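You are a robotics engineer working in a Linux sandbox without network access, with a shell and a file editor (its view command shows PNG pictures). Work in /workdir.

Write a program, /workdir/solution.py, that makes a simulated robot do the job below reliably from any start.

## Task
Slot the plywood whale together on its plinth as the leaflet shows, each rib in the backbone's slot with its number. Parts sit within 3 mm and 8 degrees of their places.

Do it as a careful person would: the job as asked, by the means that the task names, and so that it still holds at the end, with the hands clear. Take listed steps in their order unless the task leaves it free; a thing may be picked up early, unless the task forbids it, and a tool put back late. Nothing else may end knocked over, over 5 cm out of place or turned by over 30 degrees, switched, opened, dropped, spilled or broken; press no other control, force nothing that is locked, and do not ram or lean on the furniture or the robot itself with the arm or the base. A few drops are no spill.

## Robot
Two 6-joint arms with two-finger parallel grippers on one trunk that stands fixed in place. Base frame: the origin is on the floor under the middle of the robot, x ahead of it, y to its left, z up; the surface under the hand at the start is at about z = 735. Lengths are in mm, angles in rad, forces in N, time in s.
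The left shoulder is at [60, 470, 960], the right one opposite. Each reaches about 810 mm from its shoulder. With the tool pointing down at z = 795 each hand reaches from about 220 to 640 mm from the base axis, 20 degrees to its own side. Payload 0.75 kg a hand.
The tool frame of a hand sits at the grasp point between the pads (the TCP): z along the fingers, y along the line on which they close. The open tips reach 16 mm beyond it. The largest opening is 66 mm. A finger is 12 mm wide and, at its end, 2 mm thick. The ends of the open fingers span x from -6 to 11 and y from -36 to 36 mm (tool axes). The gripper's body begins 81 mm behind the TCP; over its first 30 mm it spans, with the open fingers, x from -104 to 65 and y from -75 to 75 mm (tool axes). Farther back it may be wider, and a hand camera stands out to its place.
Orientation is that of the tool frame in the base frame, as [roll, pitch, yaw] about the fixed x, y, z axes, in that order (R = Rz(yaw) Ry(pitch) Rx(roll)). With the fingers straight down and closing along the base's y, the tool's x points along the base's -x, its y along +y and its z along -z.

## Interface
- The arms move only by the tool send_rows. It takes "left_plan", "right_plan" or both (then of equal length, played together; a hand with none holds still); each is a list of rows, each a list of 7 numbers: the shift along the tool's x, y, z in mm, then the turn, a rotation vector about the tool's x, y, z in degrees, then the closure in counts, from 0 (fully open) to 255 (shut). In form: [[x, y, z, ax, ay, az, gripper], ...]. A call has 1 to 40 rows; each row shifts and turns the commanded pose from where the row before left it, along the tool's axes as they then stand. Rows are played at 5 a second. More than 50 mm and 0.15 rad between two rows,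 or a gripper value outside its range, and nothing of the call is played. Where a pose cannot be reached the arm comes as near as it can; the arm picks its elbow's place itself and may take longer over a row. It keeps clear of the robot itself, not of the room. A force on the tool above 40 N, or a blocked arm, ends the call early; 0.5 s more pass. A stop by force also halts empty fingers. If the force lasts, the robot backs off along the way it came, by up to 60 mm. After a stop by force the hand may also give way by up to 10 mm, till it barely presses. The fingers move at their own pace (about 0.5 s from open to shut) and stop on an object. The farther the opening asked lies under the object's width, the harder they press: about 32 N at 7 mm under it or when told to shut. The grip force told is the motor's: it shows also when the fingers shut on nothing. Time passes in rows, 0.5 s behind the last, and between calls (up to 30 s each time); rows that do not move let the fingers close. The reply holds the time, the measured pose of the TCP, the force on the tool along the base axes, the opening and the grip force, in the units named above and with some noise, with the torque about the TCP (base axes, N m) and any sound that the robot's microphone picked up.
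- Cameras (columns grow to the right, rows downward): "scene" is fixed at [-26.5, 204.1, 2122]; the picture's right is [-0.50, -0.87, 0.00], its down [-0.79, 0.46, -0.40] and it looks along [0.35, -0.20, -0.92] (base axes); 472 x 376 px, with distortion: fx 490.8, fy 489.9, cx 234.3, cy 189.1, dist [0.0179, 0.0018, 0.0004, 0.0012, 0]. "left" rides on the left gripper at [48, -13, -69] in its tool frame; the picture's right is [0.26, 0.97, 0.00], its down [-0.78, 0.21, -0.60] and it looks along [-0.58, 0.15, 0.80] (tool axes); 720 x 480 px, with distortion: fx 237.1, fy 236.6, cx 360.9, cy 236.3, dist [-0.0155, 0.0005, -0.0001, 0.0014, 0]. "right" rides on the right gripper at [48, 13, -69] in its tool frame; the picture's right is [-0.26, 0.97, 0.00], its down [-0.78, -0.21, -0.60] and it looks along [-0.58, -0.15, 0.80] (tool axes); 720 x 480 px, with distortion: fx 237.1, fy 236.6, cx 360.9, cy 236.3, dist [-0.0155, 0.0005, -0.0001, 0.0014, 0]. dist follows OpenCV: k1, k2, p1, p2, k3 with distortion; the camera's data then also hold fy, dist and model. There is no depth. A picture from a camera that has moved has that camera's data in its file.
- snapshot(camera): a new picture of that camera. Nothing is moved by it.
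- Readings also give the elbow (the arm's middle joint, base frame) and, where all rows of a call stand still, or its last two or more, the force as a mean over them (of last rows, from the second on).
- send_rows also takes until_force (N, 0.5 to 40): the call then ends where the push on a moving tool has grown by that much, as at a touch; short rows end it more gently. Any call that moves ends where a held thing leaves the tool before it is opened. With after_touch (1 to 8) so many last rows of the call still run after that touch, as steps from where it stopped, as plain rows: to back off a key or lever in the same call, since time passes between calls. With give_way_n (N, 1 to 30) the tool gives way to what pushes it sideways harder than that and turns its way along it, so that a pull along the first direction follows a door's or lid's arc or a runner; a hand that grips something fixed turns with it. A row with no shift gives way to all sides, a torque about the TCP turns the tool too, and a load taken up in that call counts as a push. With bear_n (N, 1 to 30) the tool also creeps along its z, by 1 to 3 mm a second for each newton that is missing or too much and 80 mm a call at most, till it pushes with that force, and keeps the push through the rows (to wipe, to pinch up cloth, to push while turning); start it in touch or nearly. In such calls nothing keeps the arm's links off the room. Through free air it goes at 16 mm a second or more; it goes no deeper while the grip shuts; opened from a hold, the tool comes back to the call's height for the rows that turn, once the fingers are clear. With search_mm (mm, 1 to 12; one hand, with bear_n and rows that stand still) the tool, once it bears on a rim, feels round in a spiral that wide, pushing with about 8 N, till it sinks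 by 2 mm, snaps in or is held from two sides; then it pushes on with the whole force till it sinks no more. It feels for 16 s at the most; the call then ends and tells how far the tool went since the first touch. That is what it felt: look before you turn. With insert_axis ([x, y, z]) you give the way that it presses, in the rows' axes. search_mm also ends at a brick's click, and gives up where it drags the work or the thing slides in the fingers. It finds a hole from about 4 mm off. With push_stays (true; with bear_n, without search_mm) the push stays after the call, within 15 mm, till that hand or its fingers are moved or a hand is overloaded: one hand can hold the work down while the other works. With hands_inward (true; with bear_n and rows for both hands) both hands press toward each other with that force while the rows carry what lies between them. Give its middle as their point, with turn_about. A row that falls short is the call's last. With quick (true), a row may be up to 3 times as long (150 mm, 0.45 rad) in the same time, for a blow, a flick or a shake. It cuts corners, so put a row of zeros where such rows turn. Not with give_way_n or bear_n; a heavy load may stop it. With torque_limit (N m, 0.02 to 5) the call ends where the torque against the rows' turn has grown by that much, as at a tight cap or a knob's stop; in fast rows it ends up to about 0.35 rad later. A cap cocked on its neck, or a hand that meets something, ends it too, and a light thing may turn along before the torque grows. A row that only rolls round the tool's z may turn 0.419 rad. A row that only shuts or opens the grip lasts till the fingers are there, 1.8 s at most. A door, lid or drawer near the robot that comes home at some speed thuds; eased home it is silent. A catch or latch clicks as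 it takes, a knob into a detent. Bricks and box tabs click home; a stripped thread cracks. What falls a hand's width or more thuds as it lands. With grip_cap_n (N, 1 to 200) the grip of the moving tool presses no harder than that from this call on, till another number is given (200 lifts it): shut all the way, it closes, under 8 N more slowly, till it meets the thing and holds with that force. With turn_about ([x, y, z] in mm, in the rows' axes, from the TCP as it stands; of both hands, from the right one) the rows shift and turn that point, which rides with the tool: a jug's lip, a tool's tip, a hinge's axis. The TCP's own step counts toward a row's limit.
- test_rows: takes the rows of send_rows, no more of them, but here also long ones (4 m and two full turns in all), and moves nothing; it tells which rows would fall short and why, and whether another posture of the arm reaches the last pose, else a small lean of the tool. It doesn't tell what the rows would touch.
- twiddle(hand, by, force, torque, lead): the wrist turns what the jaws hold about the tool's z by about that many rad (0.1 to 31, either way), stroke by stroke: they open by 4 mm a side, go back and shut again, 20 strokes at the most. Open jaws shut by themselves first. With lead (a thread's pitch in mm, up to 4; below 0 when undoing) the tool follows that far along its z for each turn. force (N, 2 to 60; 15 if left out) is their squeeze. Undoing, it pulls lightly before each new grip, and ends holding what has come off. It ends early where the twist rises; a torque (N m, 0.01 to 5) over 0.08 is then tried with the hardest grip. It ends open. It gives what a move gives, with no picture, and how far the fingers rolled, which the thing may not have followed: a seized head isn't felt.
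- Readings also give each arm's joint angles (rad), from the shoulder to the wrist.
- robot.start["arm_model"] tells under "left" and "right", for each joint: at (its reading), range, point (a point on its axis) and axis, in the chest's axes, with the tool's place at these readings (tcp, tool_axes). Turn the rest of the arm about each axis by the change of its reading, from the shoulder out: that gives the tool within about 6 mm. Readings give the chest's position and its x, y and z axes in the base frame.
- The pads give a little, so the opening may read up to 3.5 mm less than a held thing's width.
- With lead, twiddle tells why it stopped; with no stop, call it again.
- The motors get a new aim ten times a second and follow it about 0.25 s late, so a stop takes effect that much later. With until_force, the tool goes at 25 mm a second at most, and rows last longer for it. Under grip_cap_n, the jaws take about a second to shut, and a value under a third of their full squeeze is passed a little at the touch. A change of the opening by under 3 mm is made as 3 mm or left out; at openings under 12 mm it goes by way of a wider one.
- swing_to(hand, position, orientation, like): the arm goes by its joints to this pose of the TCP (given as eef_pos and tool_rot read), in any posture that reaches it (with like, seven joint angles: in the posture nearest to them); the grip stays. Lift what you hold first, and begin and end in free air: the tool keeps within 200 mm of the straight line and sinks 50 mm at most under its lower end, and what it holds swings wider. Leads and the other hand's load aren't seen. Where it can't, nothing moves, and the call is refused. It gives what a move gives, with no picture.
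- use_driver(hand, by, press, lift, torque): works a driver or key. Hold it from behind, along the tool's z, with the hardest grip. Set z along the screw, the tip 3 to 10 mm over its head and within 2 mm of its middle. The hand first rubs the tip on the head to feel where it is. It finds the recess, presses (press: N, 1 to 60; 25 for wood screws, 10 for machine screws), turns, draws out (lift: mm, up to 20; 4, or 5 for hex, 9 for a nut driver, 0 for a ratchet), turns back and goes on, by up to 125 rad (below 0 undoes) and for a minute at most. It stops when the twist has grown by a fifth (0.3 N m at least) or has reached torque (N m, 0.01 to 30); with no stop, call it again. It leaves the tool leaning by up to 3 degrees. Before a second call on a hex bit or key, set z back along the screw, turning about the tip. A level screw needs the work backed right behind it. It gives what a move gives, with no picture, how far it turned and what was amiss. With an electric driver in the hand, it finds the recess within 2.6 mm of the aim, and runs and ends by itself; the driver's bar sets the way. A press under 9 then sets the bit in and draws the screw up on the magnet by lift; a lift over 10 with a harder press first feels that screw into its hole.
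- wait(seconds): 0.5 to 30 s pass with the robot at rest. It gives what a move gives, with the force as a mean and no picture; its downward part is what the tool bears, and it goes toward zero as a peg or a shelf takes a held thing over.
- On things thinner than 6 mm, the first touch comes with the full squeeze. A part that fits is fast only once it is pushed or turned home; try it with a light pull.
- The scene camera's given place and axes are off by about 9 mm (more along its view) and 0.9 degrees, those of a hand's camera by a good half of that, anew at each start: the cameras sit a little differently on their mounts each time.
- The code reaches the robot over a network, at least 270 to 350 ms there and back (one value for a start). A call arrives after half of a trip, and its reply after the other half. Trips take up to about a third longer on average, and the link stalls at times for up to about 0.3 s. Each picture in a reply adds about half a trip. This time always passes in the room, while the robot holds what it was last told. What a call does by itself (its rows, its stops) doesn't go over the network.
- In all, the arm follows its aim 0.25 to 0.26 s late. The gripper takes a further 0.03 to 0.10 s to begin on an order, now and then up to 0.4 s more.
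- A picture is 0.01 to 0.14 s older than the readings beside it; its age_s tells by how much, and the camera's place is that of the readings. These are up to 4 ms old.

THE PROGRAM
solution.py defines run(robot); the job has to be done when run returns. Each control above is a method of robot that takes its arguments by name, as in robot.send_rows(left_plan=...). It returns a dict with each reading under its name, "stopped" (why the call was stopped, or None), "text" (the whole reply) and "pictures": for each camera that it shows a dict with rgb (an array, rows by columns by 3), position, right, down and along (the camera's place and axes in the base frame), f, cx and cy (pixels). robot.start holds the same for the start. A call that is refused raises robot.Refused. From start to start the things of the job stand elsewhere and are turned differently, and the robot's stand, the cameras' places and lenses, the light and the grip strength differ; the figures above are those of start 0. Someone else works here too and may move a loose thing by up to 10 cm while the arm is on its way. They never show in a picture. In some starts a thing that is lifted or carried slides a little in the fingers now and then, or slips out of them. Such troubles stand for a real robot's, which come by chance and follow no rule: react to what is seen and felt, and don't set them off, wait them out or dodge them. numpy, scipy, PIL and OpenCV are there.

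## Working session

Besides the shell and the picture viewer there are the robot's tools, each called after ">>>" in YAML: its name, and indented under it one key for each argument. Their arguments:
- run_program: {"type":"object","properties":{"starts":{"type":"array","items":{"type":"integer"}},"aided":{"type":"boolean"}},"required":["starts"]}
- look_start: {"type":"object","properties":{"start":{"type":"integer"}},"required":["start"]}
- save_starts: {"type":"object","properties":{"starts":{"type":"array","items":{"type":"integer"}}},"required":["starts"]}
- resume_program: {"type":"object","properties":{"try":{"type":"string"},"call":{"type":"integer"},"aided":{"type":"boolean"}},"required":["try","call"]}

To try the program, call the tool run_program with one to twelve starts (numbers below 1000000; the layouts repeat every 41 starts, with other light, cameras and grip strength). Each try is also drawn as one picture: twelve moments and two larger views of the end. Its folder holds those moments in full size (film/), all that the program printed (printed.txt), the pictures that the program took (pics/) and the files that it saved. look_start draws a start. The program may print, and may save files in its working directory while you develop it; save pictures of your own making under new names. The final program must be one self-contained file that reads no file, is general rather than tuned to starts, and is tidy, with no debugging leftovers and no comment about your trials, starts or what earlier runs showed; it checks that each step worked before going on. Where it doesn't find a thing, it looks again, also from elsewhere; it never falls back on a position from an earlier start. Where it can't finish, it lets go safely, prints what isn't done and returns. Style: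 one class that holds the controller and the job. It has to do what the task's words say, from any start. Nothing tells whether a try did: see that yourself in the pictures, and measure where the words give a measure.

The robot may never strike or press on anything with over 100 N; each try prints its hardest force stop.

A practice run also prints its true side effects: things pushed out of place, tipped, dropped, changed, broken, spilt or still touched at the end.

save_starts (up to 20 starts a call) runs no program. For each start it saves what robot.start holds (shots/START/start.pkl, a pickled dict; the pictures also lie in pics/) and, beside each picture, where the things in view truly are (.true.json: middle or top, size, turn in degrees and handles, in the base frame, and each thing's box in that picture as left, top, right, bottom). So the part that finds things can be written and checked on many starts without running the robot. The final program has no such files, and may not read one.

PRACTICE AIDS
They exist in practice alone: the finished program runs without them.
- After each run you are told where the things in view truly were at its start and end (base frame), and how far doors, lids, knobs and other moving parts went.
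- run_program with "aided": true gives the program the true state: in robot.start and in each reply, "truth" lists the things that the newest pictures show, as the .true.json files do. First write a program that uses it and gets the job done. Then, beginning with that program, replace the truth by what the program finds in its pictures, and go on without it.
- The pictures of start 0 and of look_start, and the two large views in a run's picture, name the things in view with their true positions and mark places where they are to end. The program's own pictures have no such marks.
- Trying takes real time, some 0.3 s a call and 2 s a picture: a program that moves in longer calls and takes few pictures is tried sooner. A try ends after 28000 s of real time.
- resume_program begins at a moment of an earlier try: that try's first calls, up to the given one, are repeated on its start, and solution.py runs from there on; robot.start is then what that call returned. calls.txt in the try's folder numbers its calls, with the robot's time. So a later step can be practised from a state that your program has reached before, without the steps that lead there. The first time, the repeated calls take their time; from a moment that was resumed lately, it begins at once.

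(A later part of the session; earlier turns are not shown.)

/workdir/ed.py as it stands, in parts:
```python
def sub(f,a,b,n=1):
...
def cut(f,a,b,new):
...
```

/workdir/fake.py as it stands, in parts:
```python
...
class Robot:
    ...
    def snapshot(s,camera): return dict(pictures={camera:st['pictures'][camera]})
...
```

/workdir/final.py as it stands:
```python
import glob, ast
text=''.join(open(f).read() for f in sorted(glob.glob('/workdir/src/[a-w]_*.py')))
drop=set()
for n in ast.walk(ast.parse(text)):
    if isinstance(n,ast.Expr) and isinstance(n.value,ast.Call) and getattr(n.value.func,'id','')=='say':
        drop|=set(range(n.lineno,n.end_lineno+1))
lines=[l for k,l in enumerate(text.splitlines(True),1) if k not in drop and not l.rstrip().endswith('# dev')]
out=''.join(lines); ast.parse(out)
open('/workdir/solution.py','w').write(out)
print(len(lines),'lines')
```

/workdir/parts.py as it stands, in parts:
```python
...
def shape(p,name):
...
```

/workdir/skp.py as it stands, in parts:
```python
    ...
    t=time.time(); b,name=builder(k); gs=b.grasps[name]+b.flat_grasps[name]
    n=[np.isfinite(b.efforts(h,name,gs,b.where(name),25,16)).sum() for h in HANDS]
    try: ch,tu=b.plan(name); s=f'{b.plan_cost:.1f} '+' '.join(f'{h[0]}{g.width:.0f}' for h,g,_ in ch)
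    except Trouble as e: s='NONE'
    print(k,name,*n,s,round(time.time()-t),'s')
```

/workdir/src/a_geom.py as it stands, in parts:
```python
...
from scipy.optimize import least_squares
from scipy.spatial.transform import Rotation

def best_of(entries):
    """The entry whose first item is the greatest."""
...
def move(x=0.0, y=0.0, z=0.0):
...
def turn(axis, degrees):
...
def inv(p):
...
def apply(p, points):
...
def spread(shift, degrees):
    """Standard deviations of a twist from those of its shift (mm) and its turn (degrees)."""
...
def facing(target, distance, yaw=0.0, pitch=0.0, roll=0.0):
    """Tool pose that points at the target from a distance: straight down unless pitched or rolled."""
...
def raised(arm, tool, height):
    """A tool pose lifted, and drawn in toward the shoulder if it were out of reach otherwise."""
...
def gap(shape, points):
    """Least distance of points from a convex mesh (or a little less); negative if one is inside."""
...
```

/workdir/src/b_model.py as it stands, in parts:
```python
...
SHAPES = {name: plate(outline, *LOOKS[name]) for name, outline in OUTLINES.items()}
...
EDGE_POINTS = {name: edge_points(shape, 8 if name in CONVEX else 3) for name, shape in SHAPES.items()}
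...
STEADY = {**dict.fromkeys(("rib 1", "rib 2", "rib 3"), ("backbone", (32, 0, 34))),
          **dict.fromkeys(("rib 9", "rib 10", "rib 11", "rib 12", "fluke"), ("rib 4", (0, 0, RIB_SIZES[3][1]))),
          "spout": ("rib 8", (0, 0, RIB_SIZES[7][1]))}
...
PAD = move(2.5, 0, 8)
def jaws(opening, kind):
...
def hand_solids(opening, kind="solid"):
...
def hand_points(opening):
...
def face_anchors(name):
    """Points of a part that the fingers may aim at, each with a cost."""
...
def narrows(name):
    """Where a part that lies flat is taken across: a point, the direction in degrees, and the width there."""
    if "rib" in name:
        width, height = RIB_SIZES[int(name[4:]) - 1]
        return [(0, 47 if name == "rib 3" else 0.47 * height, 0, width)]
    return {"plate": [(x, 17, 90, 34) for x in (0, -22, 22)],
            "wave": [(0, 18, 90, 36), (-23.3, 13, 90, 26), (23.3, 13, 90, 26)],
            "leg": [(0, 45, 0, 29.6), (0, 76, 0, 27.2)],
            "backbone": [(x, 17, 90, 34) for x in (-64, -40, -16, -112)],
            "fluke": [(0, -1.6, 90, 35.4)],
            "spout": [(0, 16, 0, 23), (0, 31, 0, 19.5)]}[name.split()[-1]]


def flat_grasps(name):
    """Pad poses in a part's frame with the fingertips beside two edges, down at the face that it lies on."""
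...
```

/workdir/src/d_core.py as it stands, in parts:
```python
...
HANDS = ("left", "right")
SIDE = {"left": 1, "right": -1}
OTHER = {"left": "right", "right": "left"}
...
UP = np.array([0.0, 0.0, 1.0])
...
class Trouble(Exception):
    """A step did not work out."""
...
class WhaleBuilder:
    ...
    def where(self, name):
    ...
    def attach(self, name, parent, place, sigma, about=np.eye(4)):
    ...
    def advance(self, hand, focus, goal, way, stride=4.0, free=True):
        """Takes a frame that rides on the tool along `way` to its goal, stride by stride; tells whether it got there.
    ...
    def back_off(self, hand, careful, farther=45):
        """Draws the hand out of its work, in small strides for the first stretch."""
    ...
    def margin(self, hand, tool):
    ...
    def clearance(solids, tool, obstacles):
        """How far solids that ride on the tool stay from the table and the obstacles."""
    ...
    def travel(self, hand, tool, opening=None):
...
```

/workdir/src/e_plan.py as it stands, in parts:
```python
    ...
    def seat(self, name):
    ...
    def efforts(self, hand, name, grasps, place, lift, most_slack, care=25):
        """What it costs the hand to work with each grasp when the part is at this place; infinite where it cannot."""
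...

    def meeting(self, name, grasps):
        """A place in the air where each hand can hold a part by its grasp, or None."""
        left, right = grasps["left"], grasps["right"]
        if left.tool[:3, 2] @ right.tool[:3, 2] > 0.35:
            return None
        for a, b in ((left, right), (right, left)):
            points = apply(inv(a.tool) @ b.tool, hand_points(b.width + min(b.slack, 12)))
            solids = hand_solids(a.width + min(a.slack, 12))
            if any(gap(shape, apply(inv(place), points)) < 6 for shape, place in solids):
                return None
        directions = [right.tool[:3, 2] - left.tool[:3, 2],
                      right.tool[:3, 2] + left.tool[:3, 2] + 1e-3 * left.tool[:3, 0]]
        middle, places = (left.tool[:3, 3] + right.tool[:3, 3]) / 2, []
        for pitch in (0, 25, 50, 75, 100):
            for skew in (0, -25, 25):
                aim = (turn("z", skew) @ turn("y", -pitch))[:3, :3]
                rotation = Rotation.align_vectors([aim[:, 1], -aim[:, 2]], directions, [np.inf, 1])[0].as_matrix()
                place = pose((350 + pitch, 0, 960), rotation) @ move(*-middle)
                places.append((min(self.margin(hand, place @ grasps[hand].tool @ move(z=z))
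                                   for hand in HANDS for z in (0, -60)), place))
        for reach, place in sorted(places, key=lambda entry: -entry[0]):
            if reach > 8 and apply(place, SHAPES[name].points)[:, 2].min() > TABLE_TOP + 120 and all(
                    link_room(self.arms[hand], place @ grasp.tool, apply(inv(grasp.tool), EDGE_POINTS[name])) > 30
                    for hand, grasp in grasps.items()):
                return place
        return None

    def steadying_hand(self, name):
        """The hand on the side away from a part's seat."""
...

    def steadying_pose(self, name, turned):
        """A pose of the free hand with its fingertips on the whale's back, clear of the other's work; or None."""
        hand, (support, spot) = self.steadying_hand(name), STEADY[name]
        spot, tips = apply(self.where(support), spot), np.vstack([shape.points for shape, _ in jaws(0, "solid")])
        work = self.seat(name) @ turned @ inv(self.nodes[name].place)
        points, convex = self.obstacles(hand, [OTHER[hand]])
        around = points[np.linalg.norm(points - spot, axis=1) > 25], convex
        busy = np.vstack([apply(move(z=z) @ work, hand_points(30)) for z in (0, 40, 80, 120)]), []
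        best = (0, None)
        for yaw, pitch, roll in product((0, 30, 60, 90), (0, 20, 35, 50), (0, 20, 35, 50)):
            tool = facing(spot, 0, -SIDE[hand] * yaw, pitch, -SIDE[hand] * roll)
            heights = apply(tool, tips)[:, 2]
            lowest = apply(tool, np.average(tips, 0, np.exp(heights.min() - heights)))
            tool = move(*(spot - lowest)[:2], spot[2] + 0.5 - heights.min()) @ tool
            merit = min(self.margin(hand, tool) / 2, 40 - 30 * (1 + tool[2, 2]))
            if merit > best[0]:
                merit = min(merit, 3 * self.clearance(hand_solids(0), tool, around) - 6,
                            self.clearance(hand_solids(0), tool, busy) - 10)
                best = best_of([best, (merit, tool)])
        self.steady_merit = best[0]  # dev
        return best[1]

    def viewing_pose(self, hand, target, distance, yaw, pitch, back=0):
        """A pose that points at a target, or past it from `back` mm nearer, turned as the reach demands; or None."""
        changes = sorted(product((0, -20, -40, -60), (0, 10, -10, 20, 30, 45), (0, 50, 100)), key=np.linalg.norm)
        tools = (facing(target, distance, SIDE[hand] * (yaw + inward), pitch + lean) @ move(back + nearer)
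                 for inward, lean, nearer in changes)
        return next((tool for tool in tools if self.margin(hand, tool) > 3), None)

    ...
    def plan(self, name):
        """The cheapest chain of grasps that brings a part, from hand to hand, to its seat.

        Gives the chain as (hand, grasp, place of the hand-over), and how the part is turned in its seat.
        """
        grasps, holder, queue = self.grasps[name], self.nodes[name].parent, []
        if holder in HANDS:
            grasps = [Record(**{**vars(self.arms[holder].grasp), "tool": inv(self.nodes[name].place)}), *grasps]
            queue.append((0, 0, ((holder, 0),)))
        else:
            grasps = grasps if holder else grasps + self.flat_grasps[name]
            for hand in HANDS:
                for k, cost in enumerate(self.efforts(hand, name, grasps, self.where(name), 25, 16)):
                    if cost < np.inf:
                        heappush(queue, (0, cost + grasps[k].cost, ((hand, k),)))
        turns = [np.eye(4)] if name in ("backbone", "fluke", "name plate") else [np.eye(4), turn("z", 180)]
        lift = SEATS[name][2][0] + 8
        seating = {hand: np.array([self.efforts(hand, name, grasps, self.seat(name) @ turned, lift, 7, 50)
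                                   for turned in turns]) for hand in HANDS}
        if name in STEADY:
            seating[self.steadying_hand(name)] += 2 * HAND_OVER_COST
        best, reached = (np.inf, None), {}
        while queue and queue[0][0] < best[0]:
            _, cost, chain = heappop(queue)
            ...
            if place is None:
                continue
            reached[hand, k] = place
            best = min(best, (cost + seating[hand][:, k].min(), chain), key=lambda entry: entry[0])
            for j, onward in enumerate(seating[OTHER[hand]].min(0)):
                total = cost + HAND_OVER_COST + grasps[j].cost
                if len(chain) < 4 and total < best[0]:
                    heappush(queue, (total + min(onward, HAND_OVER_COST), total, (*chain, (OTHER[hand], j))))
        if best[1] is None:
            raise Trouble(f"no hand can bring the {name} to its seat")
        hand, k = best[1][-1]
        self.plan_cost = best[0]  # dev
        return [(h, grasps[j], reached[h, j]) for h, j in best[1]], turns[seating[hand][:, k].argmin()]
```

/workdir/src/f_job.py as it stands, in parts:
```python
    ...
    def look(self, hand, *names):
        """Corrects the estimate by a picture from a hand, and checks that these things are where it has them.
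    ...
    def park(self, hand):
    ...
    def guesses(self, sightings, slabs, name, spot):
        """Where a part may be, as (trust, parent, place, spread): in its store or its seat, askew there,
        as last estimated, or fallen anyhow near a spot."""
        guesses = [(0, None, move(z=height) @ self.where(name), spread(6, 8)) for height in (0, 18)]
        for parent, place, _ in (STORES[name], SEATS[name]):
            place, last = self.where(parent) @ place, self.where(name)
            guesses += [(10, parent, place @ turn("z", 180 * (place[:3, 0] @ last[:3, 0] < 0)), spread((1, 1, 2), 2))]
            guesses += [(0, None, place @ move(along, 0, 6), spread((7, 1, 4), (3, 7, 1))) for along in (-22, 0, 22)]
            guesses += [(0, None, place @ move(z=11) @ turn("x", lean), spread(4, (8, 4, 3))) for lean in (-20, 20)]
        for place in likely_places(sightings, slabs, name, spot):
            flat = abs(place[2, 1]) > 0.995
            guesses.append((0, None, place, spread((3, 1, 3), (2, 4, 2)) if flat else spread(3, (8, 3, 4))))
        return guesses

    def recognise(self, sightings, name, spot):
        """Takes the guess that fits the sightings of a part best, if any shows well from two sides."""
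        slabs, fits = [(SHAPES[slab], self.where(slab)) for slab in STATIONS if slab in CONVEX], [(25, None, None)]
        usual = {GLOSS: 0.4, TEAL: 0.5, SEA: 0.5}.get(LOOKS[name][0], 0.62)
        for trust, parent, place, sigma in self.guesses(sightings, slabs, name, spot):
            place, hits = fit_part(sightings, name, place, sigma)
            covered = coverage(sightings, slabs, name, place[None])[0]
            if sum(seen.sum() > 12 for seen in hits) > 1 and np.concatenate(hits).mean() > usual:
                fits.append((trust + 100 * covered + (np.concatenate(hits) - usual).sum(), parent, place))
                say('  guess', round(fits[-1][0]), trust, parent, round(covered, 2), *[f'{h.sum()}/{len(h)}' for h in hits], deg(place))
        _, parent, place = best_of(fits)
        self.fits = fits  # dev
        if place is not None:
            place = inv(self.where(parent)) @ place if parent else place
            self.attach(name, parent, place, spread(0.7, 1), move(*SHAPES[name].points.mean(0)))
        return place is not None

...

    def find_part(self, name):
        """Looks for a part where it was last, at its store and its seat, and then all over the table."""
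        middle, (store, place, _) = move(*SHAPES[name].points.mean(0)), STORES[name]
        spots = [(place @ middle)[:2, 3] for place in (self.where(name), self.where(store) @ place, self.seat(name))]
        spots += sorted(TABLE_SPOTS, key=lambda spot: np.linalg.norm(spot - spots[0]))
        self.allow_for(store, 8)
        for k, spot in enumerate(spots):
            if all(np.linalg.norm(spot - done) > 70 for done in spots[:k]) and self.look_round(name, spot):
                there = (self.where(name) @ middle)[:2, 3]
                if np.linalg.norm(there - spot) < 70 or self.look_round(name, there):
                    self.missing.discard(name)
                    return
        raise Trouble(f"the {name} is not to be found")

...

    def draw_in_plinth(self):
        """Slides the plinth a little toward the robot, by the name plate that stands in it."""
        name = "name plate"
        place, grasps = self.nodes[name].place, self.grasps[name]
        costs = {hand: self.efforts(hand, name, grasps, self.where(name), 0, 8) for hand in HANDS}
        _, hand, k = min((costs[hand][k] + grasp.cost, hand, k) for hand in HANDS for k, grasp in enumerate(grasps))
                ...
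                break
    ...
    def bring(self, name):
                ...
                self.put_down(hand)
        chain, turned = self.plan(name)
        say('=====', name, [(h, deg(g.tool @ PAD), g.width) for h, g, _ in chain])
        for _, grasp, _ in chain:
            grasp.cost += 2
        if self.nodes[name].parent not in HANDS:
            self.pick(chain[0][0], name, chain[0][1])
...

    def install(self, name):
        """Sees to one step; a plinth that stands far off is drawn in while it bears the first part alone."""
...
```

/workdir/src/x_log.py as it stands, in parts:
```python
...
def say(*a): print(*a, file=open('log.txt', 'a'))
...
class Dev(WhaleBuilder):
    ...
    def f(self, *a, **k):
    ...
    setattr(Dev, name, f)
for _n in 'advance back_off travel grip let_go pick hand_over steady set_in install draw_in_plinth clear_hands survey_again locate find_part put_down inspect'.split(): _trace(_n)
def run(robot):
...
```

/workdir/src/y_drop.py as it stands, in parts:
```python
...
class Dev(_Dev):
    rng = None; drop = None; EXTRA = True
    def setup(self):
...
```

```bash
cd /workdir; python - <<'E'
from ed import *
cut('e_plan.py','    def steadying_pose','    def viewing_pose','''    def pressing_poses(self, hand, spot):
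        """Poses of a hand with its shut fingertips on a spot, each with its merit."""
        tips = np.vstack([shape.points for shape, _ in jaws(0, "solid")])
        for yaw, pitch, roll in product((0, 30, 60, 90), (0, 20, 35, 50), (0, 20, 35, 50)):
            tool = facing(spot, 0, -SIDE[hand] * yaw, pitch, -SIDE[hand] * roll)
            heights = apply(tool, tips)[:, 2]
            lowest = apply(tool, np.average(tips, 0, np.exp(heights.min() - heights)))
            tool = move(*(spot - lowest)[:2], spot[2] + 0.5 - heights.min()) @ tool
            yield min(self.margin(hand, tool) / 2, 40 - 30 * (1 + tool[2, 2])), tool

    def steadying_pose(self, name, turned):
        """A pose of the free hand with its fingertips on the whale's back, clear of the other's work; or None."""
        hand, spot = self.steadying_hand(name), apply(self.where(STEADY[name][0]), STEADY[name][1])
        work = self.seat(name) @ turned @ inv(self.nodes[name].place)
        points, convex = self.obstacles(hand, [OTHER[hand]])
        around = points[np.linalg.norm(points - spot, axis=1) > 25], convex
        busy = np.vstack([apply(move(z=z) @ work, hand_points(30)) for z in (0, 40, 80, 120)]), []
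        best = (0, None)
        for merit, tool in self.pressing_poses(hand, spot):
            if merit > best[0]:
                merit = min(merit, 3 * self.clearance(hand_solids(0), tool, around) - 6,
                            self.clearance(hand_solids(0), tool, busy) - 10)
                best = best_of([best, (merit, tool)])
        self.steady_merit = best[0]  # dev
        return best[1]

    def freeing_shifts(self, hand, name, obstacles):
        """Shifts over the table that bring a lying part, past all else, to where the hand can take it; best first."""
        def room(shift):
            own = apply(move(*shift, 3) @ self.where(name), EDGE_POINTS[name])
            return min(2, near.query(own)[0].min(), *[gap(shape, apply(inv(place), own)) for shape, place in convex])

        near, convex, shifts = KDTree(obstacles[0]), obstacles[1], []
        for angle, far in product(np.radians(range(0, 360, 20)), (8, 20, 40, 70)):
            shift = far * np.array([np.cos(angle), np.sin(angle)])
            if all(room(shift * share) > room((0, 0)) - 1 for share in np.linspace(0.1, 1, 7)):
                costs = self.taking(hand, name, self.flat_grasps[name], move(*shift) @ self.where(name))
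                shifts.append((np.sqrt((1 / (1 + costs)).sum()) * (1 - far / 200), shift))
        return [shift for merit, shift in sorted(shifts, key=lambda entry: -entry[0]) if merit > 0]

    def dragging(self, name):
        """A hand, its pose with the fingertips on a lying part, and a shift by which to drag that free; or None."""
        place = self.where(name)
        hand = HANDS[int(apply(place, SHAPES[name].points.mean(0))[1] < 0)]
        obstacles = self.obstacles(hand, [name, OTHER[hand], "leaflet"])
        holds = [entry for (x, z), _ in face_anchors(name)
                 for entry in self.pressing_poses(hand, apply(place, (x, 3 * np.sign(place[2, 1]), z))) if entry[0] > 2]
        for shift, (_, tool) in product(self.freeing_shifts(hand, name, obstacles),
                                        sorted(holds, key=lambda entry: -entry[0] // 8)):
            if all(self.margin(hand, step) > 4 and self.clearance(hand_solids(0), step, obstacles) > 3
                   for step in (move(*shift * share) @ tool for share in (0, 1, 0.5))):
                return hand, tool, shift
        return None

''')
sub('e_plan.py','    def meeting(','''    def taking(self, hand, name, grasps, place):
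        """What it costs the hand to pick a part up; a loose one may be taken with little room to spare."""
        costs = self.efforts(hand, name, grasps, place, 25, 16)
        if not self.nodes[name].parent:
            costs = np.minimum(costs, 5 + self.efforts(hand, name, grasps, place, 25, 7))
        return costs

    def meeting(''')
sub('e_plan.py','enumerate(self.efforts(hand, name, grasps, self.where(name), 25, 16))','enumerate(self.taking(hand, name, grasps, self.where(name)))')
sub('e_plan.py','''("backbone", "fluke", "name plate") else''','''("backbone", "fluke") else''')
sub('e_plan.py','''        if best[1] is None:
            raise Trouble(f"no hand can bring the {name} to its seat")
''','''        if best[1] is None:
            return None, None
''')
sub('e_plan.py','''hand-over), and how the part is turned in its seat.
''','''hand-over), if any, and how the part is turned in its seat.
''')
sub('f_job.py','''        chain, turned = self.plan(name)
''','''        chain, turned = self.plan(name)
        if not chain:
            self.drag_free(name)
            raise Trouble(f"no hand could bring the {name} to its seat from where it lay")
''')
sub('f_job.py','    def draw_in_plinth(','''    def drag_free(self, name):
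        """Slides a part that lies flat out of a tight spot, if it can, with the shut fingertips on its face."""
        found = not self.nodes[name].parent and abs(self.where(name)[2, 1]) > 0.95 and self.dragging(name)
        say('   dragging', found and (found[0], deg(found[1]), found[2]))
        if found:
            hand, tool, shift = found
            tips, way = inv(self.where(name)) @ tool @ PAD, np.r_[shift, 0] / np.linalg.norm(shift)
            self.park(OTHER[hand])
            self.travel(hand, raised(self.arms[hand], tool, 60), 0)
            self.arms[hand].way_out = UP
            for height, stride in ((14, 12), (-5, 4)):
                self.look(hand, name)
                self.advance(hand, PAD, move(z=height) @ self.where(name) @ tips, -UP, stride, height > 0)
            start = self.where(hand)
            self.advance(hand, PAD, move(*shift, -4) @ start @ PAD, way, 6, False)
            say('   dragged', (self.where(hand) - start)[:3, 3])
            self.attach(name, None, move(*(self.where(hand) - start)[:2, 3]) @ self.where(name), spread(5, 10))
            self.back_off(hand, 10, 50)

    def draw_in_plinth(''')
sub('a_geom.py','from scipy.spatial.transform','from scipy.spatial import KDTree\nfrom scipy.spatial.transform')
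sub('b_model.py','''        return [(0, 47 if name == "rib 3" else 0.47 * height, 0, width)]
''','''        lengthwise = [(x, height / 2, 90, height - 2) for x in (-10, 10) if height < 61]
        return [(0, 47 if name == "rib 3" else 0.47 * height, 0, width), *lengthwise]
''')
sub('b_model.py','''[(x, 17, 90, 34) for x in (0, -22, 22)],''','''[(x, 17, 90, 34) for x in (0, -14, 14, -28, 28)],''')
E
export OMP_NUM_THREADS=1; python - <<'E'
s=open('/workdir/skp.py').read()
s=s.replace("b.efforts(h,name,gs,b.where(name),25,16)","b.taking(h,name,gs,b.where(name))").replace("""    try: ch,tu=b.plan(name); s=f'{b.plan_cost:.1f} '+' '.join(f'{h[0]}{g.width:.0f}' for h,g,_ in ch)
    except Trouble as e: s='NONE'
""","""    ch,tu=b.plan(name)
    if ch: s=f'{b.plan_cost:.1f} '+' '.join(f'{h[0]}{g.width:.0f}' for h,g,_ in ch)
    else:
        d=b.dragging(name); s='NONE'
        if d:
            s=f'DRAG {d[0]} {d[1][:3,2]} {d[2]} {time.time()-t:.0f}s'; b.nodes[name].place=move(*d[2])@b.where(name); ch,tu=b.plan(name)
            if ch: s+=f' {b.plan_cost:.1f} '+' '.join(f'{h[0]}{g.width:.0f}' for h,g,_ in ch)
""")
open('/workdir/skp.py','w').write(s)
E
python sk.py 0 31 | tail -1; (python skp.py 0 4 7 22 >/tmp/a0 & python skp.py 1 24 29 18 31 >/tmp/a1; wait); sort -n /tmp/a0 /tmp/a1
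```

```text
31 teal wave True None 105 81 [ 389. -353.  755.] 89.0 [([391.0, -358.0, 754.0], 90)] 9 s
4 name plate 0 3 37.2 r34 l6 5 s
7 rib 11 0 1 50.2 r46 l6 r6 11 s
18 backbone 0 0 NONE 4 s
22 backbone 0 0 DRAG left [ 0.  0. -1.] [10.   17.32] 14s 28.4 l34 r6 16 s
24 hind leg 0 0 DRAG right [ 0.57  0.   -0.82] [-65.78 -23.94] 7s 28.3 r30 l6 9 s
29 hind leg 0 0 DRAG right [ 0.34  0.   -0.94] [-40.   0.] 15s 27.3 r27 l6 18 s
31 teal wave 0 30 32.9 r26 l6 4 s
```

```bash
cd /workdir; python - <<'E'
from ed import *
sub('e_plan.py','''("backbone", "fluke") else''','''("backbone", "fluke", "name plate") else''')
sub('f_job.py','''            place, last = self.where(parent) @ place, self.where(name)
            guesses += [(10, parent, place @ turn("z", 180 * (place[:3, 0] @ last[:3, 0] < 0)), spread((1, 1, 2), 2))]
''','''            place = self.where(parent) @ place
            guesses += [(10, parent, place, spread((1, 1, 2), 2))]
''')
sub('f_job.py','''        if place is not None:
            place = inv(self.where(parent))''','''        if place is not None:
            alike = [place] if name == "backbone" else [place, place @ turn("z", 180)]
            place = max(alike, key=lambda turned: np.trace(turned[:3, :3].T @ self.where(name)[:3, :3]))
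            place = inv(self.where(parent))''')
cut('y_drop.py','    def find_part','    def install','''    def recognise(self, sightings, name, spot):
        ok = super().recognise(sightings, name, spot)
        if getattr(self, 'lost', None) == name:
            self.lost = None
            truth = [t for t in self.robot.snapshot(camera=HANDS[int(spot[1] < 0)]).get('truth', []) if np.linalg.norm(np.array(t.get('centre', (0, 0, 0)))[:2] - spot) < 200 and (t.get('tilt') or t['centre'][2] < 755) and 'plinth' not in t['name']]
            say('CASE', repr(name), [v.n for v in sightings], [(t['name'], t['centre'], t.get('yaw'), t.get('tilt')) for t in truth])
        say('SEEN', name, ok, spot, sorted([round(f[0]) for f in self.fits])[::-1][:3])
        return ok
    def find_part(self, name):
        super().find_part(name)
        say('FOUND', name, self.nodes[name].parent, apply(self.where(name), SHAPES[name].points.mean(0)).round(), 'tilt', np.degrees(np.arccos(self.where(name)[2, 2])).round())
''')
sub('y_drop.py',"; EXTRA = True","")
sub('x_log.py',"find_part put_down","find_part drag_free put_down")
E
python final.py; ./build.sh src/x_log.py; export OMP_NUM_THREADS=1; timeout 500 python fake.py 3 2>&1 | tail -3; ./build.sh src/x_log.py src/y_drop.py; python -c "import solution"
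```

```text
2158 lines
/tmp/fk3 994 430 lat rms [0.51 0.48] z mean/sd 0.34 1.2 rot rms [0.29 0.31 0.16] max [0.99 1.17 0.57]
The whale is built.
calls 1242 looks [310]
```

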